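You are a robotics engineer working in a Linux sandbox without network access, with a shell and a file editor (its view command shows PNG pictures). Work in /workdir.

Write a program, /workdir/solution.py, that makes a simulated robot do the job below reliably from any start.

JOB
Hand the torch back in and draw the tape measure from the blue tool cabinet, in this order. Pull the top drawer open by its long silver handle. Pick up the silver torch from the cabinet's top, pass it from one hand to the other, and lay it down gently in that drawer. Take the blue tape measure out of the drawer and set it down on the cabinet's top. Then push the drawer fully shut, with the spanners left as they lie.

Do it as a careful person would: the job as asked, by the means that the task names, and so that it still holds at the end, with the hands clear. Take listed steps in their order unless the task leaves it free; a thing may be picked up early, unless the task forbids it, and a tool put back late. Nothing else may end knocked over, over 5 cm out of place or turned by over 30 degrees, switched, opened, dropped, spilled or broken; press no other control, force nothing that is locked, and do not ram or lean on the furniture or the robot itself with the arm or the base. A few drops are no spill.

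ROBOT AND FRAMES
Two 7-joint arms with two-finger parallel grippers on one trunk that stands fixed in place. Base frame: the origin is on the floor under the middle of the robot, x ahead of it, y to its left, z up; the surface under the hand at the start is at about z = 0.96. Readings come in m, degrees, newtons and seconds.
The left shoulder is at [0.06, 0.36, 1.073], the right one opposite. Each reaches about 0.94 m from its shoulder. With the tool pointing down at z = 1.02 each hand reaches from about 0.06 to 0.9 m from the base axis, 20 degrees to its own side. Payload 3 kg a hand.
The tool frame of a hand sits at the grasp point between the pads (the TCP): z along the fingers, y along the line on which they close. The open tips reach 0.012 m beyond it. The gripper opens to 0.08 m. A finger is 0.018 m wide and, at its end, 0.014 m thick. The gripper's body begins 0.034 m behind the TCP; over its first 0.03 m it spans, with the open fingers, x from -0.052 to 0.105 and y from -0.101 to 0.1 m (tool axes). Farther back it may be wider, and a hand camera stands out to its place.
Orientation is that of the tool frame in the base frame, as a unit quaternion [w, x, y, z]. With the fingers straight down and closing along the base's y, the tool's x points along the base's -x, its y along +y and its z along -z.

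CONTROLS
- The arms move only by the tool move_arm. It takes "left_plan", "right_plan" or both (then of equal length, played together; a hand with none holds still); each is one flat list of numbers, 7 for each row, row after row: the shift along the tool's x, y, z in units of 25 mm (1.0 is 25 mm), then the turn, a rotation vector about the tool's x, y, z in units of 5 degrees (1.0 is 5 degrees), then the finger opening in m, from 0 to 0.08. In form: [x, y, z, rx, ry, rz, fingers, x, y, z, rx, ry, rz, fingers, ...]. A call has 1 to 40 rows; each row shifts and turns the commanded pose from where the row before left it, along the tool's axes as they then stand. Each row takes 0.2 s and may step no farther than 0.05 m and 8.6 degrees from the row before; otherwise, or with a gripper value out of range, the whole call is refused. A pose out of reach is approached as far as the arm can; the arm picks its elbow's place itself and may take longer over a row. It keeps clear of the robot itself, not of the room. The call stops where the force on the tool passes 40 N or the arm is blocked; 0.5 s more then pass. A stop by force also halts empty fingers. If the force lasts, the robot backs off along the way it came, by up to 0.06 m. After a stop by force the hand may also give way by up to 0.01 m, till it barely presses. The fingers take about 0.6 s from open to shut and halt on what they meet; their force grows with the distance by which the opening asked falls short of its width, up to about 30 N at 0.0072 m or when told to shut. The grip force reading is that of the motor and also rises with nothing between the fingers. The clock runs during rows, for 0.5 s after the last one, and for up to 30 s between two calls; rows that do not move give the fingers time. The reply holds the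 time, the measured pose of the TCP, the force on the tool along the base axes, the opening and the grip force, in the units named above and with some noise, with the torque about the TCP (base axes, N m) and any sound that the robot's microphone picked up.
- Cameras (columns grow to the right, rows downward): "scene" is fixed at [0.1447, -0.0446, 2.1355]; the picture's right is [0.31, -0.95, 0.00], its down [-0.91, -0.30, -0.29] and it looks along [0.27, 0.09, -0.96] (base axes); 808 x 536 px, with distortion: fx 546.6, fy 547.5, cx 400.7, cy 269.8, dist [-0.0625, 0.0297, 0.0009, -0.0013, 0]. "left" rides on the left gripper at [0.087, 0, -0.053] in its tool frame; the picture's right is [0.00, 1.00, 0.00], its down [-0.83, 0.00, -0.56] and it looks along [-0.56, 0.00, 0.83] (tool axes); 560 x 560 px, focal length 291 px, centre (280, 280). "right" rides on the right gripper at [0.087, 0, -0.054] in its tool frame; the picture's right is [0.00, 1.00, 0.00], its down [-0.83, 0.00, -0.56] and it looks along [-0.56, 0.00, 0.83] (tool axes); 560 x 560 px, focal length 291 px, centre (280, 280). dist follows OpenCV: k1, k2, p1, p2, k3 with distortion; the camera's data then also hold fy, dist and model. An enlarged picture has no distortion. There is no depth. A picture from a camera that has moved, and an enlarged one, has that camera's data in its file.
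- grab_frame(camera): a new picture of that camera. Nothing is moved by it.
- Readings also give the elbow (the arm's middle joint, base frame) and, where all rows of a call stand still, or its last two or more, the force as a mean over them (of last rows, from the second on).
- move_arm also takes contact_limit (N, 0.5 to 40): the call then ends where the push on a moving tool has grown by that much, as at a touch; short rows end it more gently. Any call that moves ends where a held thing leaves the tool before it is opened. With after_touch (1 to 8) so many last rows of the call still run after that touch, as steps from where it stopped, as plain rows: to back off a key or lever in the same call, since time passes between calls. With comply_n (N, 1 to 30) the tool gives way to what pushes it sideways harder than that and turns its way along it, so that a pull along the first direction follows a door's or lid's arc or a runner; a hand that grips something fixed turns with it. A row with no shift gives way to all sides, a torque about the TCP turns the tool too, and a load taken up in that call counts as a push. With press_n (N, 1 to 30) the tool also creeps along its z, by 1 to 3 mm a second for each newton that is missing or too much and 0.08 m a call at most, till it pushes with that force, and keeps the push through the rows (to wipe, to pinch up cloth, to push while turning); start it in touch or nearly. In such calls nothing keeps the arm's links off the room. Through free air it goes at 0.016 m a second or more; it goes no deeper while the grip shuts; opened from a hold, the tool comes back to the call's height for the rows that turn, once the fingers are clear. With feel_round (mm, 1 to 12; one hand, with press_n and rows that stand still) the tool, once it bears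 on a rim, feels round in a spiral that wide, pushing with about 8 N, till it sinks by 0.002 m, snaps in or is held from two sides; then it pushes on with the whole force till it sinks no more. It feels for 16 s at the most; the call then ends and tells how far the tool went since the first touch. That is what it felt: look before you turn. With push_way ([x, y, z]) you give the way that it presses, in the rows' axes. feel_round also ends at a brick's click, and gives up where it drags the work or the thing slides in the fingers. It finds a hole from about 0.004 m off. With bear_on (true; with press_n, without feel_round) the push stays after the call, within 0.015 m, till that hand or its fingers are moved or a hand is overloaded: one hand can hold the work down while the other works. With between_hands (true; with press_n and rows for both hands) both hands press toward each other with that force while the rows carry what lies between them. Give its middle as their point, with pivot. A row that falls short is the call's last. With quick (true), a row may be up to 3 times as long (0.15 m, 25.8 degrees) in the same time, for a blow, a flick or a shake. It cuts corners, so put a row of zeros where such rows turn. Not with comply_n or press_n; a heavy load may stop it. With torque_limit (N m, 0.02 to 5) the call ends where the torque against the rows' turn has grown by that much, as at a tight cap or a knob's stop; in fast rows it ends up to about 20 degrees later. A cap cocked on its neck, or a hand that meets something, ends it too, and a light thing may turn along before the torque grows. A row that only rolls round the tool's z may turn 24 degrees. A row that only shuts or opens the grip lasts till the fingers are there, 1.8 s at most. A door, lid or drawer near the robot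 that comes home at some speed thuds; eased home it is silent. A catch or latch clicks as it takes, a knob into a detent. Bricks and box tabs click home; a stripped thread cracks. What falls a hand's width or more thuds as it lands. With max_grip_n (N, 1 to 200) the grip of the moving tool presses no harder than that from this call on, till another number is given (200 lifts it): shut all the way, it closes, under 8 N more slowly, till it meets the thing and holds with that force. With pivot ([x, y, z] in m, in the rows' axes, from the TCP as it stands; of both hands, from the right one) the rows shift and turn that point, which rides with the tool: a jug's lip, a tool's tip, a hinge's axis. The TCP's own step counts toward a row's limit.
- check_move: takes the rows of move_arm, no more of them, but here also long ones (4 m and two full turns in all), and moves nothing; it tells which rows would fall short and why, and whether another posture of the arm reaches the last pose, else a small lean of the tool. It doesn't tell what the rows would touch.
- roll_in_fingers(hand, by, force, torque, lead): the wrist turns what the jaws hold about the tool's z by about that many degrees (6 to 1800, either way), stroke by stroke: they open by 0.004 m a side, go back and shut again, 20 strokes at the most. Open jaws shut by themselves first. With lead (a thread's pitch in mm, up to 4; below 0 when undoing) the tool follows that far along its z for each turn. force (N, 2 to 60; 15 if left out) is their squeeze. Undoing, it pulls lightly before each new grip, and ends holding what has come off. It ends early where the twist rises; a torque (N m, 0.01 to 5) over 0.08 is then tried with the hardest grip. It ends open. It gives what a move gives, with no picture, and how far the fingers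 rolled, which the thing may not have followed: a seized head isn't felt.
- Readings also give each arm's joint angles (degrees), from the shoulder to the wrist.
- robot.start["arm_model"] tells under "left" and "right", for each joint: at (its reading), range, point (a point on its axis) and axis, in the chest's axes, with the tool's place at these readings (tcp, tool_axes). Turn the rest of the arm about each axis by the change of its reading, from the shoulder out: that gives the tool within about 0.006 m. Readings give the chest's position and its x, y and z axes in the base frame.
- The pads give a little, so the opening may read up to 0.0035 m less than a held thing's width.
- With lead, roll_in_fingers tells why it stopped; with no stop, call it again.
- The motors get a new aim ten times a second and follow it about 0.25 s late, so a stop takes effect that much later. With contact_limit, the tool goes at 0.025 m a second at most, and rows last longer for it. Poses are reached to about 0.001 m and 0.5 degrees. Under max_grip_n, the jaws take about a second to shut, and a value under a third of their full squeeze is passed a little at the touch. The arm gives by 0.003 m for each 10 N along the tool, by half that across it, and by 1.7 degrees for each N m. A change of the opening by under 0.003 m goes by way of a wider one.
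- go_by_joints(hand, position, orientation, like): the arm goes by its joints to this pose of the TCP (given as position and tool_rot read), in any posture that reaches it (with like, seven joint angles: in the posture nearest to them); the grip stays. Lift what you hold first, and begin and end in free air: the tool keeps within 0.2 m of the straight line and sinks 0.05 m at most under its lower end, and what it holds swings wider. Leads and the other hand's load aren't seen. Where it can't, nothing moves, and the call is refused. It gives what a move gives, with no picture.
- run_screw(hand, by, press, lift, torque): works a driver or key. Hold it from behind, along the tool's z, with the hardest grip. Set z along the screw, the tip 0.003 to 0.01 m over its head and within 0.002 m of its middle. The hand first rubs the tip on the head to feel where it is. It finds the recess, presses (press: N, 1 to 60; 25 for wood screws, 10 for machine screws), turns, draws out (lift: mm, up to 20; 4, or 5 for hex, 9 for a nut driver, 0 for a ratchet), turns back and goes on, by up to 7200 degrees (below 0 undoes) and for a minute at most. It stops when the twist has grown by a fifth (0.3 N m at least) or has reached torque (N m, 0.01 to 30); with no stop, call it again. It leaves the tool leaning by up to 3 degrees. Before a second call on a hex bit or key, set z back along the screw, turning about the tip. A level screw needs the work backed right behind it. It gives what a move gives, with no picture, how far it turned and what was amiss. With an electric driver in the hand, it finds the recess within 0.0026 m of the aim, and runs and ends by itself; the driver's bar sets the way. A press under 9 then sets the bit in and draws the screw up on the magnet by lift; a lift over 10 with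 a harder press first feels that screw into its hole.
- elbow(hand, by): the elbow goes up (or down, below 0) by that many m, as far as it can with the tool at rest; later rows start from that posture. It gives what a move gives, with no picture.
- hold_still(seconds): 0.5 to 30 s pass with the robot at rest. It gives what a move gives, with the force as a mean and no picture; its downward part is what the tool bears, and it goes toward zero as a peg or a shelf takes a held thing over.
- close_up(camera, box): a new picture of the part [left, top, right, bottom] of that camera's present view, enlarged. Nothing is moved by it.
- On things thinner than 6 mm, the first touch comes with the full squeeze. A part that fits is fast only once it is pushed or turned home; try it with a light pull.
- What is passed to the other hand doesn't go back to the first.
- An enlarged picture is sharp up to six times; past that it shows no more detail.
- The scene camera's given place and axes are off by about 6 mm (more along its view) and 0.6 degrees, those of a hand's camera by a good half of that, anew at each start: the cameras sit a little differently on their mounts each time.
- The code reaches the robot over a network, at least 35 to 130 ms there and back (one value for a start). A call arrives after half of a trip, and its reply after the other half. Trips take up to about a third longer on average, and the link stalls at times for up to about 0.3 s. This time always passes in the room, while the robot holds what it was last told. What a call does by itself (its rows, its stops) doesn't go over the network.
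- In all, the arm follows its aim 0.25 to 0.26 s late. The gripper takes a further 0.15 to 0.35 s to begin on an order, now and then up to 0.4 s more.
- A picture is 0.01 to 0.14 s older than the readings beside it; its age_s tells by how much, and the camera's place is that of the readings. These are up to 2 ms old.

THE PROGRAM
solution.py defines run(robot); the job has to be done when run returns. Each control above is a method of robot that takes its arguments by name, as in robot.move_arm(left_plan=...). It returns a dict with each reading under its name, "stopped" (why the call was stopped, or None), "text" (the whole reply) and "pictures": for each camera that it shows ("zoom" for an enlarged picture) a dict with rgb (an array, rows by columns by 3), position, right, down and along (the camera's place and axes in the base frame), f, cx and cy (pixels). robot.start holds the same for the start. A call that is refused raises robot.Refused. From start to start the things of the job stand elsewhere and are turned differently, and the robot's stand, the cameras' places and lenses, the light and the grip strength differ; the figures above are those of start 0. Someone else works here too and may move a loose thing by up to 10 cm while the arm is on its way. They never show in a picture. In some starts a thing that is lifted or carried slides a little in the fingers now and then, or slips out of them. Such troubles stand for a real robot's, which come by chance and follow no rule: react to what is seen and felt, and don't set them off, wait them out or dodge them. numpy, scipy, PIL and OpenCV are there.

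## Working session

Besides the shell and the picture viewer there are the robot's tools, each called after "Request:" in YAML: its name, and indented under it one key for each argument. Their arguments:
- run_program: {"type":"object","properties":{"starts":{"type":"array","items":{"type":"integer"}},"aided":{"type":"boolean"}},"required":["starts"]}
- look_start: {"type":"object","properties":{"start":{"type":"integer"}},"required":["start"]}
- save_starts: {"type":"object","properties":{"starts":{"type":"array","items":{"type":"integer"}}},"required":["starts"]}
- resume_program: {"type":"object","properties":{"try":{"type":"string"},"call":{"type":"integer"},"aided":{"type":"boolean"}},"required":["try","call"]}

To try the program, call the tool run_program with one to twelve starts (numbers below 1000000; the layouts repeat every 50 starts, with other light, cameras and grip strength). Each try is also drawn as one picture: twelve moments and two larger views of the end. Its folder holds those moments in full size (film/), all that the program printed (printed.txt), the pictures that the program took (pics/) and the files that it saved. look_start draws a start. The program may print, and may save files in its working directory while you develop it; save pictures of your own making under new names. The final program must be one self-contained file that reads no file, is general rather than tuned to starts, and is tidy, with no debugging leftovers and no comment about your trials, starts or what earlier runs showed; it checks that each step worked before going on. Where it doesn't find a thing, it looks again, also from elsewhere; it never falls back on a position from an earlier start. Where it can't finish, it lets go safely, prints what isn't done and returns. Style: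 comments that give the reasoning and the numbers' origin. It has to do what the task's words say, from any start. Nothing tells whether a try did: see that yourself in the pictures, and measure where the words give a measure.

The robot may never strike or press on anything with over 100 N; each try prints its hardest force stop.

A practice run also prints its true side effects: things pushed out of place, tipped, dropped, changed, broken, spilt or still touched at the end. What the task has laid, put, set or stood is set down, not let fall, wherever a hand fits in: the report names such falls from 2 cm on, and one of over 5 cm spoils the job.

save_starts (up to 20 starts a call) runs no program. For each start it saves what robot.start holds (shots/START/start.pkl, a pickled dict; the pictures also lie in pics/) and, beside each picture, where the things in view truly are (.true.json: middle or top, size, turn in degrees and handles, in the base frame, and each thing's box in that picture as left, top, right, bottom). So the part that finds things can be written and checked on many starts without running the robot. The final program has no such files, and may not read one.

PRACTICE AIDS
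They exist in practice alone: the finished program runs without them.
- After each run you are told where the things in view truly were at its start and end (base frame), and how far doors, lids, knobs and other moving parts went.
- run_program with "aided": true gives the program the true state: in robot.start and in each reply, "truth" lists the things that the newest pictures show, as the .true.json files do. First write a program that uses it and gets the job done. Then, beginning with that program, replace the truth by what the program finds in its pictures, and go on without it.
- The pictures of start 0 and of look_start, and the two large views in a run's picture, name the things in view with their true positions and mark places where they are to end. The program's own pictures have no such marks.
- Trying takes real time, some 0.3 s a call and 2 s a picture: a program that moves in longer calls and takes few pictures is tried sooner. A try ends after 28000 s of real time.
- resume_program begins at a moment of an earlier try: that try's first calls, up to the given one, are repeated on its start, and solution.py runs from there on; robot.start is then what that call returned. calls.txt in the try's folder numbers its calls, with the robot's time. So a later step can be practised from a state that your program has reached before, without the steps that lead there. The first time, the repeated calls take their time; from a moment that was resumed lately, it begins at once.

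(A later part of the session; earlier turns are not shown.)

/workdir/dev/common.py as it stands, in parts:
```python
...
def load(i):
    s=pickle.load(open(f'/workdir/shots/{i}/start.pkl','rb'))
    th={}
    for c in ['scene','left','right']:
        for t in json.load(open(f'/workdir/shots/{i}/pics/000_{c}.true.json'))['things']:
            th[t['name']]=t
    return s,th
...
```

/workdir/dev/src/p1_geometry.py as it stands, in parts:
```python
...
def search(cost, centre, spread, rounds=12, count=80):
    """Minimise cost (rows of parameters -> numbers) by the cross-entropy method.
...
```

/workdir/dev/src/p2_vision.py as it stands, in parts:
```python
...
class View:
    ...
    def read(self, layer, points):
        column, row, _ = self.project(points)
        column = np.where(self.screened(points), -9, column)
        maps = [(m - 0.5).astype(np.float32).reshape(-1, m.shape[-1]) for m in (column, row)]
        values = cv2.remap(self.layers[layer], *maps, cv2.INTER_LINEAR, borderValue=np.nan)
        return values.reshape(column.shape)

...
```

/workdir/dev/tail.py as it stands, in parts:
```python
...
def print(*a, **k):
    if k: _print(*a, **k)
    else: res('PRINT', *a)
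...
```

```bash
cd /workdir && dev/sm 24
```

```text
== 024_start1
   open 0.369 tape true depth -0.166 lat -0.269 yaw -29 err [-1. -1.] spanners 3
   #71 << slid False [0.202 0.095 1.03 -170.183 1.982] true [0.196 0.094 1.025 -172.657 115.]
   #83 inhand [-5.3 0.3 4.8] yaw -2.6 tilt 147 M [-0.04
   END
   cab [0.93 0.42 0.34] elbow-wall 0.17 wall 222
== 024_start5
   open 0.306 tape true depth -0.231 lat -0.014 yaw -154 err [-1. -1.] spanners 3
   #59 << slid False [0.173 0.092 1.027 -175.735 1.968] true [0.171 0.094 1.03 -173.699 47.]
   #67 t129 L n12 [-0.038 0.452 1.235] [-15. -1. 8.] w0.0797 F [0.6, 0.3, 0.3] STOP12: the held thing left the tool
   PRINT the torch slipped out of the right hand; looking for it
   #68 >> look_for ['torch', 'right'] wall 87
   #114 t206 R n18 [-0.219 -0.01 0.974] [-2. 7. -156.] w0.0000 F [-0.8, -0.7, 0.8] STOP11: the held thing left the tool
   #114 inhand [17.2 -1.7 74.2] yaw -7.4 tilt 1 M [0.03,
   PRINT the tape slipped out of the right hand; looking for it
   #115 >> look_for ['tape', 'right'] wall 130
   END
   cab [-0.26 0.55 0.3] elbow-wall 0.16 wall 188
== 024_start6
   #26 t54 L n9 [-0.428 0.149 0.933] [-0. -90. -90.] w0.0603 F [-0.5, 0.7, -0.2] STOP5: the arm was blocked (arm near the robot's body)
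   open 0.370 tape true depth 0.009 lat -0.056 yaw -12 err [3. -0.] spanners 3
   #67 << slid False [0.123 0.15 1.026 6.995 2.575] true [0.123 0.152 1.028 5.097 46.]
   #93 t199 R elbow [-0.277 -0.484 1.27] [0. 1. 4.] w0.0801 F [-0.3, -0.4, 0.6] SHORT
   #95 t202 R elbow [-0.287 -0.56 1.298] [0. 0. -19.] w0.0801 F [0.3, 0.3, -0.2] SHORT
   #109 t231 L n29 [-0.145 -0.054 1.054] [-4. -47. 175.] w0.0000 F [0.0, 1.3, 0.6] STOP29: the held thing left the tool
   #109 inhand [-132.2 8.8 88.8] yaw 1.9 tilt 1 M [-0.02
   PRINT the tape slipped out of the left hand; looking for it
   #110 >> look_for ['tape', 'right'] wall 167
   #128 t266 R elbow [-0.273 -0.258 1.254] [-1. -1. -12.] w0.0801 F [-0.3, -0.2, 0.0] SHORT
   #130 t270 R elbow [-0.287 -0.559 1.299] [0. -0. -19.] w0.0801 F [0.2, 0.9, 0.6] SHORT
   #143 inhand [-5.5 -0.6 -0.8] yaw -0.9 tilt 0 M [0.01,
   END
   cab [-1.59 0.67 0.1] elbow-wall 0.06 wall 234
== 024_start7
   open 0.329 tape true depth -0.043 lat -0.081 yaw 4 err [2. 0.] spanners 3
   #56 << slid False [0.148 0.046 1.053 2.403 1.158] true [0.143 0.05 1.055 -0.112 60.]
   #68 inhand [-5.3 -3.3 2.6] yaw -4.0 tilt 75 M [-0.06
   END
   cab [-1.29 1.22 -0.11] elbow-wall 0.20 wall 165
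== 024_start8
   open 0.255 tape true depth 0.025 lat -0.245 yaw 61 err [2. 0.] spanners 3
   #52 t101 R elbow [-0.04 -0.555 1.289] [-0. -1. -6.] w0.0801 F [0.0, 0.0, 0.6] SHORT
   #73 t133 R n12 [0.113 0.06 1.137] [34. 8. 157.] w0.0801 F [0.8, -0.4, 0.0] STOP8: the force on the tool passed its limit at 40 N (the readings are fro
   #78 << slid False [0.177 0.141 1.024 163.601 1.316] true [0.176 0.142 1.025 165.055 42.]
   #89 inhand [-1.7 -3.4 -0.8] yaw 3.4 tilt 72 M [-0.05
   #114 >> look_for ['tape', 'left'] wall 145
   #137 t257 L elbow [-0.051 -0.19 1.062] [-35. -57. 165.] w0.0801 F [-0.4, -0.1, 0.3] SHORT
   #139 t259 L elbow [-0.049 -0.192 1.058] [-36. -59. 160.] w0.0801 F [0.4, -0.1, -0.1] SHORT
   #159 >> look_for ['tape', 'left'] wall 193
   #182 t347 L elbow [-0.049 -0.191 1.062] [-34. -59. 165.] w0.0801 F [0.2, 0.7, 0.2] SHORT
   #184 t349 L elbow [-0.046 -0.194 1.058] [-35. -61. 160.] w0.0801 F [0.5, 0.5, 0.6] SHORT
   #204 >> look_for ['tape', 'left'] wall 244
   #227 t436 L elbow [-0.049 -0.191 1.063] [-34. -58. 166.] w0.0801 F [0.4, -0.1, 0.1] SHORT
   #229 t438 L elbow [-0.047 -0.193 1.06] [-35. -61. 161.] w0.0801 F [0.9, -0.2, -0.1] SHORT
   #249 >> look_for ['tape', 'left'] wall 295
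   PRINT Not done: set the tape measure on the top (no hand can get at the tape where it lies).
   END
   cab [-0.08 0.29 0.05] elbow-wall 0.28 wall 345
== 024_start9
   open 0.327 tape true depth -0.262 lat -0.173 yaw -106 err [-1. 3.] spanners 3
   #50 t98 L n9 [0.279 0.065 1.061] [0. -1. 35.] w0.0000 F [0.1, -0.1, 0.2] STOP9: the held thing left the tool
   #50 inhand [5.6 4.3 72.] yaw -0.9 tilt 0 M [-0.04, -
   PRINT the torch slipped out of the left hand; looking for it
   #51 >> look_for ['torch', 'left'] wall 86
   #69 t125 L n9 [0.275 0.065 1.037] [-0. 0. 35.] w0.0000 F [-0.1, 0.7, -0.3] STOP7: the held thing left the tool
   #69 inhand [0.8 0.5 48.2] yaw -1.0 tilt 0 M [-0.01, 
   PRINT the torch slipped out of the left hand; looking for it
   #70 >> look_for ['torch', 'left'] wall 103
   #88 t152 L n10 [0.272 0.065 1.041] [-0. 0. 35.] w0.0001 F [-0.1, 0.1, -0.5] STOP9: the held thing left the tool
   #88 inhand [-0.4 -14.7 53.3] yaw -0.8 tilt 36 M [0.0
   PRINT the torch slipped out of the left hand; looking for it
   #89 >> look_for ['torch', 'left'] wall 118
   #122 << slid False [0.189 0.157 1.056 146.808 1.387] true [0.19 0.156 1.06 147.789 22.]
   #155 t262 L n7 [-0.263 -0.161 0.903] [-11. 11. -113.] w0.0519 F [0.9, -0.5, -1.3] T6 STOP7: touch
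   #156 >> look_for ['tape', 'left'] wall 186
   END
   cab [1.84 -0.8 -0.21] elbow-wall 0.20 wall 248
```

```bash
cd /workdir && dev/lg 9 'hand_in_torch' 190 | sed -n '12,75p' | grep -v '^ note\|^>> look_again\|find_' 
```

```text
#36 t78 R n12 [-0.144 -0.435 1.268] [1. 0. -8.] w0.0803 F [-0.1, 0.3, 0.1] q [-2 -46 -7 129 -4 97 1] 
#37 t80 R n6 [-0.113 -0.581 1.301] [-0. 0. -14.] w0.0803 F [0.2, -0.7, 0.3] q [-6 -32 -19 113 -10 97 -10] 
#39 t84 L n12 [0.096 0.296 1.167] [-0. -0. 26.] w0.0801 F [0.2, 0.3, 0.2] q [-16 -7 21 112 3 74 30] 
#40 t86 L n10 [0.276 0.067 1.058] [0. -1. 35.] w0.0801 F [0.4, -0.8, -0.3] q [9 45 23 57 -17 81 63] 
<< grasp left cost 0.05 [0.276 0.067 0.986 0.034 -0.682 34.625] open 0.080 w 0.044 firm True
<< now [0.326 0.098 0.979 -145.527] true [0.327 0.098 0.982 -146.211 0.]
#43 t89 L n5 [0.278 0.065 1.036] [0. -1. 35.] w0.0801 F [-0.4, 0.2, 0.4] q [9 45 23 59 -17 78 64] T6 
<< now [0.325 0.097 0.979 -145.606] true [0.327 0.098 0.982 -146.211 0.]
#45 t91 L n7 [0.277 0.064 1.006] [0. -1. 35.] w0.0801 F [-1.1, -0.2, 0.0] q [7 46 25 63 -19 74 65] T6 
<< now [0.327 0.098 0.979 -145.457] true [0.327 0.098 0.982 -146.211 0.]
#47 t93 L n5 [0.28 0.065 0.987] [0. -1. 35.] w0.0801 F [-0.2, 1.4, 0.3] q [7 47 24 63 -19 72 65] T6 
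#48 t94 L n3 [0.28 0.064 0.987] [0. -1. 35.] w0.0430 F [0.2, 0.5, 0.7] q [7 47 24 64 -19 72 65] 
>> leave ['left'] wall 82
#49 t95 L n2 [0.279 0.064 0.99] [-0. -1. 35.] w0.0430 F [-0.2, 0.1, -2.5] q [7 47 24 63 -19 73 65] 
 inhand [-0.6 0.4 -2.2] yaw 0.1 tilt 1 M [-0.07, 0.05, 0.05] pics []
#50 t98 L n9 [0.279 0.065 1.061] [0. -1. 35.] w0.0000 F [0.1, -0.1, 0.2] q [9 46 24 54 -18 82 63] STOP9: the held thing left the tool
 inhand [5.6 4.3 72.] yaw -0.9 tilt 0 M [-0.04, -0.03, 0.0] pics []
>> after_drop [] wall 84
RES PRINT the torch slipped out of the left hand; looking for it
>> leave ['left'] wall 84
#51 t103 L n21 [0.14 0.065 1.13] [0. -1. 35.] w0.0199 F [0.4, 0.4, -0.1] q [2 15 28 92 -8 74 66] 
>> look_for ['torch', 'left'] wall 86
#53 t107 L n10 [0.091 0.137 1.333] [-6. -3. -5.] w0.0799 F [0.3, -0.2, -0.2] q [-6 1 26 80 4 94 16] 
#56 t109 L n8 [0.089 -0.02 1.334] [-9. -3. -8.] w0.0799 F [0.7, -0.2, 0.3] q [10 19 33 59 -6 97 32] 
>> reach_for ['torch', ('left', 'right')] wall 92
#59 t115 L n12 [0.268 0.066 1.055] [-0. 0. 35.] w0.0799 F [0.2, -0.3, -1.0] q [10 43 21 60 -14 80 63] 
<< grasp left cost 0.02 [0.268 0.066 0.986 -0.32 0.457 34.934] open 0.080 w 0.044 firm True
<< now [0.32 0.099 0.979 -145.606] true [0.321 0.098 0.982 -146.211 0.]
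#62 t116 L n5 [0.272 0.066 1.036] [-0. 0. 35.] w0.0799 F [0.6, 0.7, -0.3] q [10 44 20 60 -14 78 63] T6 
<< now [0.321 0.099 0.979 -146.083] true [0.321 0.098 0.982 -146.211 0.]
#64 t119 L n7 [0.274 0.066 1.005] [-0. 0. 35.] w0.0799 F [-0.8, 0.7, 0.8] q [10 45 20 63 -14 74 63] T6 
<< now [0.322 0.099 0.979 -145.076] true [0.321 0.098 0.982 -146.211 0.]
#66 t120 L n5 [0.274 0.065 0.986] [-0. 0. 35.] w0.0799 F [0.5, -0.1, 0.1] q [10 46 20 65 -14 72 63] T6 
#67 t122 L n3 [0.274 0.065 0.986] [-0. 0. 35.] w0.0434 F [-0.3, -0.4, -0.2] q [10 46 20 65 -14 72 63] 
>> leave ['left'] wall 100
#68 t123 L n2 [0.274 0.065 0.99] [-0. 0. 35.] w0.0434 F [-0.5, 0.5, -1.4] q [10 46 20 64 -14 72 63] 
 inhand [0.6 0. -2.6] yaw 0.1 tilt 0 M [-0.05, 0.07, -0.02] pics []
#69 t125 L n9 [0.275 0.065 1.037] [-0. 0. 35.] w0.0000 F [-0.1, 0.7, -0.3] q [11 45 19 58 -13 79 62] STOP7: the held thing left the tool
 inhand [0.8 0.5 48.2] yaw -1.0 tilt 0 M [-0.01, 0.02, 0.04] pics []
>> after_drop [] wall 101
RES PRINT the torch slipped out of the left hand; looking for it
>> leave ['left'] wall 101
#70 t130 L n21 [0.135 0.065 1.107] [-0. 0. 35.] w0.0201 F [-0.1, 0.8, -0.7] q [6 14 23 96 -6 72 65] 
>> look_for ['torch', 'left'] wall 103
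#72 t133 L n10 [0.091 0.139 1.333] [-6. -4. -5.] w0.0802 F [-0.5, -0.3, 0.1] q [0 1 21 80 4 94 16] 
#75 t135 L n8 [0.088 -0.02 1.335] [-9. -3. -8.] w0.0802 F [0.4, 0.1, 0.4] q [14 18 28 59 -4 97 32] 
>> reach_for ['torch', ('left', 'right')] wall 108
#78 t141 L n12 [0.265 0.066 1.055] [-0. 0. 35.] w0.0802 F [-0.5, 0.6, -0.6] q [12 42 17 61 -11 79 62] 
```

```bash
cd /workdir && dev/lg 8 '^>> pass_torch' 200 | sed -n '1,62p' | grep -v '^ note\|^>> look_again\|find_\|inhand' 
```

```text
>> pass_torch ['left'] wall 93
#68 t124 L n12 [0.111 0.096 1.032] [-41. -4. 13.] w0.0432 F [0.6, 0.2, -2.4] q [-84 24 101 137 26 35 8] 
#69 t125 L n2 [0.094 0.112 1.03] [-44. -4. 8.] w0.0432 F [0.0, -0.4, -2.2] q [-90 30 104 142 24 33 2] 
#71 t128 R n12 [-0.038 -0.209 1.241] [11. 3. 51.] w0.0801 F [1.2, -0.5, 1.6] q [-107 38 147 124 -10 83 -5] 
#72 t131 R n12 [0.023 0.063 1.172] [25. 6. 118.] w0.0801 F [0.5, -0.1, 0.1] q [-85 -7 127 103 31 63 -87] 
#73 t133 R n12 [0.113 0.06 1.137] [34. 8. 157.] w0.0801 F [0.8, -0.4, 0.0] q [-104 -21 134 94 52 68 -142] STOP8: the force on the tool passed its limit at 40 N (the readings are from after the stop) (
#75 t135 L n8 [0.122 0.159 1.027] [-42. 16. -17.] w0.0432 F [0.5, 0.5, -1.7] q [-74 34 84 123 11 62 -12] 
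#76 t136 L elbow [0.122 0.159 1.027] [-42. 16. -17.] w0.0432 F [0.5, 0.0, -1.5] q [-52 11 56 121 36 70 -29] 
#78 t138 R n6 [0.189 0.072 1.092] [40. -8. 164.] w0.0801 F [0.3, -0.2, 0.3] q [-108 -30 136 92 66 50 -164] 
>> measure_torch ['left'] wall 105
<< slid False [0.177 0.141 1.024 163.601 1.316] true [0.176 0.142 1.025 165.055 42.]
#81 t143 R n18 [0.2 0.132 1.025] [40. -8. 164.] w0.0801 F [-1.0, -0.1, 0.7] q [-110 -43 139 82 73 49 -164] T5 
#82 t145 R n3 [0.2 0.132 1.025] [40. -8. 164.] w0.0289 F [0.4, -0.9, -0.4] q [-110 -43 139 82 73 49 -164] 
#83 t146 L n3 [0.122 0.159 1.027] [-42. 16. -17.] w0.0801 F [0.2, 0.3, -0.1] q [-52 11 56 121 36 70 -30] 
#84 t148 L n7 [0.144 0.219 1.091] [-42. 16. -17.] w0.0801 F [0.1, -0.3, 0.6] q [-55 10 53 111 33 83 -28] 
#86 t151 L n12 [-0.05 0.495 1.252] [-10. 4. 15.] w0.0801 F [0.4, 0.0, 0.3] q [-73 -29 29 115 17 101 -31] 
#87 t153 L n4 [-0.102 0.568 1.295] [-1. 1. 24.] w0.0801 F [-0.2, 0.0, -0.4] q [-78 -31 24 113 12 98 -32] 
>> set_down ['right'] wall 114
#89 t157 R n12 [0.05 0.104 1.037] [22. -7. 97.] w0.0289 F [0.3, -0.2, -3.2] q [-74 -30 116 107 53 47 -81] 
#90 t160 R n12 [-0.116 0.075 1.053] [3. -5. 25.] w0.0289 F [0.0, 0.5, -2.3] q [-35 -42 85 119 44 66 7] 
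#91 t162 R elbow [-0.117 0.074 1.052] [3. -5. 25.] w0.0289 F [-0.9, -0.1, -2.7] q [-32 -13 92 122 13 53 28] 
#92 t162 R n2 [-0.131 0.071 1.054] [2. -5. 19.] w0.0289 F [0.2, -0.4, -2.4] q [-27 -16 87 122 15 55 34] 
#94 t170 R n37 [-0.107 0.076 0.88] [2. -5. 19.] w0.0289 F [-0.5, -0.4, -1.7] q [-62 -32 125 125 38 38 18] T4 
#95 t172 R n10 [-0.106 0.076 0.875] [2. -5. 19.] w0.0289 F [0.3, -0.1, -2.3] q [-63 -33 125 125 38 37 17] T3 STOP6: touch
#96 t174 R n3 [-0.106 0.076 0.875] [2. -5. 19.] w0.0496 F [0.5, 0.0, -1.1] q [-63 -33 125 125 38 38 17] 
>> leave ['right'] wall 127
#97 t178 R n19 [-0.112 0.074 1.052] [2. -5. 19.] w0.0496 F [0.9, -0.1, -0.5] q [-35 -17 93 120 16 56 31] 
<< now [-0.081 0.092 0.871 20.552] true [-0.082 0.088 0.872 24.055 72.]
 state draw_tape call 99
>> draw_tape [] wall 131
>> reach_for ['tape', ('left', 'right')] wall 131
#101 t185 R n12 [-0.09 -0.034 1.053] [-13. -27. 75.] w0.0797 F [-0.2, -0.1, 0.8] q [-7 -26 66 136 -8 52 -13] 
#102 t188 R n12 [-0.067 -0.15 1.053] [-29. -50. 136.] w0.0797 F [-0.4, -0.6, 0.0] q [1 -37 57 153 -39 48 -56] 
#103 t189 R elbow [-0.067 -0.15 1.053] [-29. -51. 136.] w0.0797 F [0.2, -0.8, -0.3] q [30 -22 30 151 -56 62 -44] 
#104 t191 R n6 [-0.057 -0.198 1.052] [-36. -60. 162.] w0.0797 F [0.3, 0.6, 0.5] q [29 -24 31 157 -68 66 -62] 
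<< grasp right cost 8.79 [0.001 -0.232 0.897 -35.79 -60.597 161.999] open 0.080 w 0.072 firm False
<< now [0.027 -0.244 0.885 64.968] true [0.025 -0.245 0.886 61.055 1.]
#107 t197 R n27 [-0.057 -0.199 0.921] [-36. -60. 162.] w0.0797 F [-0.2, 0.6, 0.7] q [25 2 35 155 -82 73 -37] T6 
<< now [0.027 -0.244 0.885 64.968] true [0.025 -0.245 0.886 61.055 1.]
#109 t199 R n9 [-0.025 -0.218 0.908] [-36. -60. 162.] w0.0797 F [0.3, 0.7, 0.2] q [22 5 31 154 -89 72 -35] T6 
<< now [0.027 -0.244 0.885 64.968] true [0.025 -0.245 0.886 61.055 1.]
#111 t201 R n6 [-0.001 -0.232 0.898] [-36. -60. 162.] w0.0797 F [-0.2, -1.0, -0.3] q [20 8 28 153 -94 71 -34] T6 
#112 t203 R n3 [-0.001 -0.232 0.898] [-36. -60. 162.] w0.0000 F [-0.2, 0.5, -0.1] q [20 8 28 153 -94 72 -34] 
#113 t205 R n3 [-0.001 -0.232 0.898] [-36. -60. 162.] w0.0796 F [-0.1, 0.8, -1.0] q [20 8 28 153 -94 72 -34] 
#114 t210 R n22 [-0.059 -0.197 1.054] [-36. -60. 162.] w0.0796 F [-0.2, 0.7, 0.2] q [29 -24 31 157 -68 67 -62] 
```

```bash
cd /workdir && for s in 9 6 5; do echo == $s; dev/lg $s 'hand_in_torch' 150 | grep -A1 '<< grasp\|left the tool\|>> leave' | grep -v '^--\|^>> look\|^>> leave' | cut -c1-130 | grep 'grasp\|left the\|inhand'; done; python3 - <<'EOF'
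import re
for s in (9,6,5,1,7,8):
    t=open('/workdir/runs/024_start%d/calls.txt'%s).read().split('\n')
    print(s,len(t)); 
print('\n'.join(x[:250] for x in open('/workdir/runs/024_start9/calls.txt').read().split('\n')[46:52]))
EOF
ls runs/024_start9 | head -20; cat runs/024_start9/printed.txt | head
```

```text
== 9
<< grasp left cost 0.05 [0.276 0.067 0.986 0.034 -0.682 34.625] open 0.080 w 0.044 firm True
#50 t98 L n9 [0.279 0.065 1.061] [0. -1. 35.] w0.0000 F [0.1, -0.1, 0.2] q [9 46 24 54 -18 82 63] STOP9: the held thing left the t
 inhand [5.6 4.3 72.] yaw -0.9 tilt 0 M [-0.04, -0.03, 0.0] pics []
<< grasp left cost 0.02 [0.268 0.066 0.986 -0.32 0.457 34.934] open 0.080 w 0.044 firm True
 inhand [0.8 0.5 48.2] yaw -1.0 tilt 0 M [-0.01, 0.02, 0.04] pics []
<< grasp left cost 0.02 [0.268 0.067 0.986 -0.362 0.523 34.636] open 0.080 w 0.044 firm True
 inhand [-0.4 -14.7 53.3] yaw -0.8 tilt 36 M [0.0, 0.02, 0.01] pics []
<< grasp left cost 0.07 [0.275 0.055 0.986 -1.467 -0.208 36.59] open 0.080 w 0.044 firm True
<< grasp left cost 2.32 [-0.26 -0.161 0.899 -11.088 10.716 -112.714] open 0.052 w 0.036 firm True
<< grasp left cost 2.43 [-0.26 -0.166 0.904 -6.79 8.499 -113.609] open 0.052 w 0.036 firm True
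== 6
<< grasp left cost 0.02 [0.138 0.186 0.986 -0.303 0.389 37.74] open 0.080 w 0.044 firm True
<< grasp left cost 1.48 [-0.003 -0.053 0.896 -4.286 -46.793 175.118] open 0.072 w 0.036 firm True
 inhand [-132.2 8.8 88.8] yaw 1.9 tilt 1 M [-0.02, 0.01, 0.05] pics []
<< grasp left cost 0.18 [-0.15 -0.064 0.895 0. 0. 178.846] open 0.072 w 0.036 firm True
== 5
<< grasp left cost 0.04 [0.208 0.267 0.986 0.621 -2.82 -167.595] open 0.080 w 0.044 firm True
<< grasp right cost 0.01 [0.112 0.118 0.986 -0.679 2.428 15.622] open 0.080 w 0.044 firm True
<< grasp right cost 0.32 [-0.23 -0.014 0.897 -2.295 7.041 -156.36] open 0.072 w 0.036 firm True
 inhand [17.2 -1.7 74.2] yaw -7.4 tilt 1 M [0.03, -0.04, 0.02] pics []
<< grasp left cost 0.18 [-0.217 -0.008 0.895 0. 0. -163.384] open 0.072 w 0.036 firm True
9 219
6 173
5 169
1 167
7 121
8 283
47 92.6 s move_arm
48 94.4 s move_arm
49 95.4 s move_arm
50 98.3 s move_arm
51 103.1 s move_arm
52 103.2 s check_move
calls.txt
film
film.png
log.txt
pics
printed.txt
res.txt
solution.py
state_draw_tape.pkl
state_hand_in_torch.pkl
state_look_in_drawer.pkl
state_shut_drawer.pkl
v01.pkl
v02.pkl
v03.pkl
v04.pkl
v05.pkl
v06.pkl
v07.pkl
v08.pkl
```

```bash
cd /workdir && dev/lg 8 . 200 | grep '^#[0-9]* t[0-9]* [RL]' | sed -E 's/ w[0-9.]+ F \[[^]]*\]//' | sed -n '1,52p' | cut -c1-110; python3 -c "
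import pickle;d=pickle.load(open('shots/0/start.pkl','rb'));import pprint;pprint.pprint(d['arm_model']['left'],width=200,compact=True)"
```

```text
#1 t5 L n2 [0.166 0.274 1.269] [0. 0. -0.] q [4 -2 0 92 0 90 4] 
#2 t6 R n2 [0.125 -0.208 1.27] [0. 0. -0.] q [16 -2 5 92 0 90 21] 
#4 t8 L n8 [0.089 0.137 1.333] [-6. -3. -5.] q [11 -11 7 93 6 93 13] 
#7 t10 R n6 [0.09 -0.136 1.333] [6. -3. 5.] q [19 -3 9 85 4 93 22] 
#10 t17 L n12 [-0.064 0.469 1.306] [-1. -1. 18.] q [-6 -34 -15 115 -7 98 -1] 
#11 t18 L n4 [-0.107 0.564 1.3] [-0. -0. 24.] q [-10 -33 -23 114 -12 97 -7] 
#13 t22 R n12 [-0.011 -0.493 1.306] [1. -1. -3.] q [5 -31 -12 114 -5 96 -2] 
#14 t23 R n4 [-0.038 -0.586 1.3] [0. 0. -6.] q [3 -32 -20 114 -10 97 -9] 
#15 t26 L go_by [-0.057 0.049 1.261] [0. -90. -90.] q [54 -49 2 158 -102 57 23] 
#17 t28 L n6 [-0.059 0.049 1.066] [0. -90. -90.] q [53 -26 8 169 -113 70 58] 
#18 t31 L n11 [-0.057 0.047 0.917] [0. -90. -90.] q [53 9 11 163 -116 88 82] 
#19 t33 L n1 [-0.027 0.048 0.917] [0. -90. -90.] q [50 10 9 160 -121 86 81] T8 
#20 t36 L n3 [-0.028 0.048 0.916] [0. -90. -90.] q [50 11 9 160 -121 87 81] 
#21 t37 L n5 [-0.046 0.048 0.916] [0. -90. -90.] q [51 10 10 162 -118 88 82] 
#22 t43 L n26 [-0.254 0.048 0.916] [1. -90. -90.] q [72 10 35 164 -74 98 85] 
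#23 t46 L n10 [-0.283 0.048 0.916] [0. -90. -90.] q [79 11 34 162 -68 99 85] T10 
#24 t48 L n3 [-0.284 0.048 0.916] [0. -90. -90.] q [79 11 34 162 -68 99 85] 
#25 t50 L n9 [-0.313 0.048 1.016] [0. -90. -90.] q [84 -18 40 167 -56 96 62] 
#26 t53 L n8 [-0.313 0.048 1.262] [0. -90. -90.] q [92 -53 26 157 -65 101 17] 
#27 t57 L go_by [-0.107 0.564 1.3] [-0. -0. 24.] q [-34 -30 -7 114 -3 95 -16] 
#29 t60 R n12 [-0.09 -0.238 1.245] [-2. 3. -5.] q [11 -37 14 126 8 94 28] 
#30 t63 R n12 [-0.142 0.111 1.19] [-4. 6. -4.] q [22 10 48 91 -4 88 74] 
#33 t66 R n10 [-0.144 -0.109 1.189] [3. 6. 4.] q [17 -34 25 130 20 84 31] 
#36 t72 R n8 [-0.088 -0.15 1.019] [0. -30. -0.] q [8 -40 46 165 11 25 43] 
#39 t80 R n12 [-0.086 0.149 1.017] [0. -30. -0.] q [-49 -34 111 114 6 41 65] 
#40 t82 R elbow [-0.087 0.149 1.018] [0. -31. -0.] q [-81 -17 146 112 -28 44 87] 
#49 t95 R n12 [-0.065 -0.186 1.147] [0. -17. -3.] q [-90 50 142 144 -45 75 75] 
#50 t96 R elbow [-0.065 -0.187 1.147] [-0. -17. -3.] q [-115 40 160 146 -28 64 62] 
#51 t99 R n12 [-0.041 -0.555 1.289] [-0. -1. -6.] q [-118 61 140 115 -39 112 27] 
#52 t101 R elbow [-0.04 -0.555 1.289] [-0. -1. -6.] q [-156 40 151 118 -19 97 4] SHORT 
#53 t102 R n2 [-0.038 -0.586 1.3] [-0. -0. -6.] q [-150 40 145 113 -22 101 4] 
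#55 t105 L n12 [0.077 0.274 1.189] [-2. -0. 41.] q [-27 -21 25 121 11 78 35] 
#56 t108 L n12 [0.281 -0.042 1.066] [-6. -0. 61.] q [4 41 36 67 -19 75 96] 
#57 t110 L n2 [0.298 -0.069 1.056] [-6. -1. 62.] q [10 48 33 55 -20 79 98] 
#60 t110 L n1 [0.296 -0.071 1.056] [-6. -1. 62.] q [10 48 33 55 -20 79 98] T6 
#61 t113 L n8 [0.296 -0.075 1.016] [-6. -1. 62.] q [9 49 32 60 -20 73 99] T6 
#63 t114 L n6 [0.299 -0.075 0.986] [-6. -1. 62.] q [9 51 32 61 -21 70 99] T6 
#64 t116 L n3 [0.299 -0.075 0.986] [-6. -1. 62.] q [9 51 32 61 -21 70 99] 
#65 t117 L n2 [0.299 -0.075 0.99] [-6. -1. 62.] q [9 50 32 61 -20 71 99] 
#66 t119 L n8 [0.298 -0.068 1.061] [-6. -1. 62.] q [11 48 32 54 -19 80 97] 
#68 t124 L n12 [0.111 0.096 1.032] [-41. -4. 13.] q [-84 24 101 137 26 35 8] 
#69 t125 L n2 [0.094 0.112 1.03] [-44. -4. 8.] q [-90 30 104 142 24 33 2] 
#71 t128 R n12 [-0.038 -0.209 1.241] [11. 3. 51.] q [-107 38 147 124 -10 83 -5] 
#72 t131 R n12 [0.023 0.063 1.172] [25. 6. 118.] q [-85 -7 127 103 31 63 -87] 
#73 t133 R n12 [0.113 0.06 1.137] [34. 8. 157.] q [-104 -21 134 94 52 68 -142] STOP8: the force on the tool pa
#75 t135 L n8 [0.122 0.159 1.027] [-42. 16. -17.] q [-74 34 84 123 11 62 -12] 
#76 t136 L elbow [0.122 0.159 1.027] [-42. 16. -17.] q [-52 11 56 121 36 70 -29] 
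#78 t138 R n6 [0.189 0.072 1.092] [40. -8. 164.] q [-108 -30 136 92 66 50 -164] 
#81 t143 R n18 [0.2 0.132 1.025] [40. -8. 164.] q [-110 -43 139 82 73 49 -164] T5 
#82 t145 R n3 [0.2 0.132 1.025] [40. -8. 164.] q [-110 -43 139 82 73 49 -164] 
#83 t146 L n3 [0.122 0.159 1.027] [-42. 16. -17.] q [-52 11 56 121 36 70 -30] 
#84 t148 L n7 [0.144 0.219 1.091] [-42. 16. -17.] q [-55 10 53 111 33 83 -28] 
{'at': [7.22, -16.9, 8.9, 111.24, 2.58, 85.47, 15.52],
 'axis': [[0.0, 0.0, -1.0], [0.1256, 0.9921, 0.0], [0.2883, -0.0365, -0.9568], [0.271, 0.9615, 0.045], [-0.9605, 0.267, 0.079], [0.2678, 0.9635, 0.0], [0.0001, -0.0001, 1.0]],
 'point': [[0.06, 0.36, 0.0], [0.06, 0.36, 0.0], [-0.0311, 0.3715, 0.3024], [0.0447, 0.3491, 0.326], [0.4187, 0.2412, 0.3779], [0.4187, 0.2412, 0.3779], [0.5035, 0.2177, 0.2709]],
 'range': [[-164.0, 164.0], [-99.0, 99.0], [-164.0, 164.0], [6.0, 174.0], [-164.0, 164.0], [-33.0, 179.0], [-209.0, 119.0]],
 'slides': [False, False, False, False, False, False, False],
 'tcp': [0.5035, 0.2177, 0.1709],
 'tool_axes': [[-1.0, 0.0003, 0.0001], [0.0003, 1.0, 0.0001], [-0.0001, 0.0001, -1.0]]}
```

```bash
cd /workdir && cat > dev/fk.py <<'EOF'
import pickle,re,numpy as np
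from scipy.spatial.transform import Rotation as R
def chain(model,q):
    # frames T_i (after joint i) taking model points to the present ones
    T=np.eye(4); out=[]
    for a,p,d in zip(model['axis'],model['point'],np.array(q)-model['at']):
        M=np.eye(4); M[:3,:3]=R.from_rotvec(np.array(a)*d,degrees=True).as_matrix(); M[:3,3]=p-M[:3,:3]@p
        T=T@M; out.append(T)
    return out
def points(model,q):
    Ts=chain(model,q); return np.array([(T@np.r_[p,1])[:3] for T,p in zip(Ts,model['point'])])+[0,0,1.073]
EOF
dev/lg 6 . 200 | grep '^#[0-9]* t[0-9]* L' | python3 -c "
import sys,re,pickle,numpy as np
sys.path.insert(0,'dev'); import fk
m=pickle.load(open('shots/6/start.pkl','rb'))['arm_model']['left']
for l in sys.stdin:
    q=[int(x) for x in re.search(r'q \[(.*?)\]',l).group(1).split()]
    e=fk.points(m,q)[3]; u,v=e[0]-.64,e[1]+.04
    d=(1.16+.72*u-v)/1.232
    if d<.15: print(re.sub(r' w[0-9.]+ F \[.*?\]','',l.strip())[:100],e.round(2),'%.2f'%d)
"
```

```text
#157 t323 L go_by [-0.341 0.214 1.257] [33. -64. -66.] q [53 -54 17 154 -59 85 6] stopped (left hand [-0.09  0.51  1.32] 0.07
#158 t324 L go_by [-0.335 0.201 1.255] [33. -65. -66.] q [53 -52 17 152 -60 84 8] stopped (left hand [-0.08  0.51  1.33] 0.08
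#159 t327 L go_by [-0.339 0.188 1.254] [30. -69. -69.] q [55 -51 17 153 -63 83 9] stopped (left hand [-0.07  0.51  1.33] 0.08
#160 t329 L go_by [-0.428 0.088 1.261] [-0. -90. -90.] q [72 -46 22 155 -76 82 20] [-0.02  0.52  1.35] 0.10
```

```bash
cd /workdir && grep -n '^#15[4-9]\|^#16[0-3]\|^#2[2-9] \|^#3[01] ' runs/024_start6/log.txt | sed -E 's/ +/ /g' | cut -c1-300; ls runs/024_start6/film
```

```text
21:#22 t48 L n40 [-0.359 0.147 0.916] [ 1. -90. -90.] w0.0240 F [2.8, -1.5, -0.7] q [ 55 8 30 167 -95 94 84] 
22:#23 t48 L n1 [-0.367 0.148 0.916] [ 0. -90. -90.] w0.0240 F [3.6, -1.3, 0.3] q [ 56 8 31 167 -93 94 84] 
23:#24 t51 L n10 [-0.397 0.148 0.916] [ 0. -90. -90.] w0.0240 F [3.2, -2.9, 0.4] q [ 59 9 35 166 -86 96 84] T10 
24:#25 t53 L n3 [-0.398 0.148 0.916] [ 0. -90. -90.] w0.0603 F [-0.4, -0.1, 1.5] q [ 60 9 35 167 -87 96 84] 
25:#26 t54 L n9 [-0.428 0.149 0.933] [ -0. -90. -90.] w0.0603 F [-0.5, 0.7, -0.2] q [ 62 4 40 168 -78 95 81] stopped in row 5 (left hand): the arm was blocked (arm near the robot's body); the commanded pose is now the measured one 
27:#27 t60 L n26 [-0.568 0.148 1.053] [ -0. -90. -90.] w0.0603 F [-1.0, -0.1, 0.3] q [ 82 -24 51 162 -47 100 53] 
28:#28 t64 L go_by [-0.257 0.597 1.3 ] [-0. -0. 11.] w0.0603 F [0.1, 0.8, -0.5] q [-25 -29 -4 114 -2 95 -18] 
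33:#30 t68 R n12 [-0.268 -0.19 1.246] [ -2. -1. -10.] w0.0799 F [0.0, 0.3, 0.1] q [ 0 -40 16 128 8 91 23] 
34:#31 t70 R n10 [-0.252 0.111 1.2 ] [-4. -2. -4.] w0.0799 F [0.4, -0.4, -0.3] q [ 4 -4 48 102 -1 83 56] 
213:#154 t315 L n12 [-0.128 0.297 1.169] [ -0. 0. -100.] w0.0800 F [0.2, -1.1, -0.5] q [ -5 -18 15 123 5 75 -91] 
214:#155 t318 L n12 [-0.231 0.538 1.273] [ -0. -0. -11.] w0.0800 F [0.6, -0.8, 0.1] q [-30 -31 6 119 3 92 -36] 
215:#156 t320 L n4 [-0.256 0.598 1.299] [-0. 0. 11.] w0.0800 F [0.1, 0.8, -0.2] q [-36 -29 3 114 2 96 -22] 
216:#157 t323 L go_by [-0.341 0.214 1.257] [ 33. -64. -66.] w0.0800 F [-0.6, 0.5, 1.2] q [ 53 -54 17 154 -59 85 6] stopped (left hand): the arm was blocked (upper arm on something outside); the commanded pose is now the measured one 
217:#158 t324 L go_by [-0.335 0.201 1.255] [ 33. -65. -66.] w0.0800 F [0.8, -0.4, -0.1] q [ 53 -52 17 152 -60 84 8] stopped (left hand): the arm was blocked (upper arm on something outside); the commanded pose is now the measured one 
218:#159 t327 L go_by [-0.339 0.188 1.254] [ 30. -69. -69.] w0.0800 F [0.0, 0.2, -0.1] q [ 55 -51 17 153 -63 83 9] stopped (left hand): the arm was blocked; the commanded pose is now the measured one 
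219:#160 t329 L go_by [-0.428 0.088 1.261] [ -0. -90. -90.] w0.0800 F [0.3, -0.1, -0.3] q [ 72 -46 22 155 -76 82 20] 
220:#162 t330 L n6 [-0.428 0.088 1.066] [ 0. -90. -90.] w0.0599 F [-0.3, 0.8, 0.1] q [ 67 -24 34 164 -76 85 52] 
221:#163 t333 L n11 [-0.429 0.088 0.916] [ -0. -90. -90.] w0.0599 F [-0.5, 0.5, -0.4] q [ 63 15 36 157 -84 100 80] 
00_0s.png
01_19s.png
02_38s.png
03_68s.png
04_89s.png
05_112s.png
06_136s.png
07_163s.png
08_201s.png
09_259s.png
10_305s.png
11_361s.png
```

```bash
cd /workdir; cat dev/off.py | head -40; ls runs
```

```text
import sys,time,pickle,glob,os; sys.path.insert(0,'/workdir/dev')
exec(''.join(open(f).read() for f in sorted(glob.glob('/workdir/dev/src/p*.py'))))
np.set_printoptions(precision=3,suppress=True,linewidth=200)
def loadv(f,frame=None):
    d=pickle.load(open(f,'rb')); v=View(d['picture'],d['frame'] if frame is None else frame,d['mount']); v.screens=d['screens']
    m=np.unpackbits(d['blank'])[:v.layers['light'].size].reshape(v.layers['light'].shape)>0
    for l in v.layers.values(): l[m]=np.nan
    v.d=d; return v
def tr(v,name):
    return [t for t in (v.d['truth'] or []) if t['name']==name]
def true_frame(v):
    t=tr(v,'tool cabinet top')[0]; return np.linalg.inv(flat_pose([*t['top'][:2],t['yaw']+90],0)@shift(-0.23))
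def draw(v,P,col=(255,0,0),im=None,k=1,r=1):
    if im is None:
        im=v.lens['rgb'].copy(); im[np.isnan(v.layers['light'])]//=2
        if k!=1: im=cv2.resize(im,None,fx=k,fy=k,interpolation=cv2.INTER_CUBIC)
    c,rw,_=v.project(np.asarray(P).reshape(-1,3))
    for a,b in zip(c,rw): cv2.circle(im,(int(a*k),int(b*k)),r,col,-1)
    return im
def show(ims,cols,g=0.8,size=None):
    if size: ims=[cv2.resize(i,(size,size),interpolation=cv2.INTER_AREA) for i in ims]
    ims=list(ims)
    while len(ims)%cols: ims.append(ims[0]*0)
    im=np.vstack([np.hstack(ims[k:k+cols]) for k in range(0,len(ims),cols)]); cv2.imwrite('/workdir/dev/sheet.png',(255*(im[...,::-1]/255)**g).astype('uint8'))
004_start0
005_start0
006_start0
007_start1
007_start14
007_start19
007_start6
008_start19
009_start6
010_start0
010_start30
010_start48
011_start0
011_start10
011_start11
011_start14
011_start17
011_start2
011_start23
011_start25
011_start27
011_start30
011_start48
011_start8
012_start33
013_start43
014_start0
014_start2
014_start8
015_start0
016_start0
016_start2
016_start8
017_start10
018_start10
019_start10
020_start1
020_start2
020_start3
020_start4
020_start5
020_start6
021_start6
022_start1
022_start5
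022_start6
022_start7
022_start8
022_start9
023_start1
024_start1
024_start5
024_start6
024_start7
024_start8
024_start9
```

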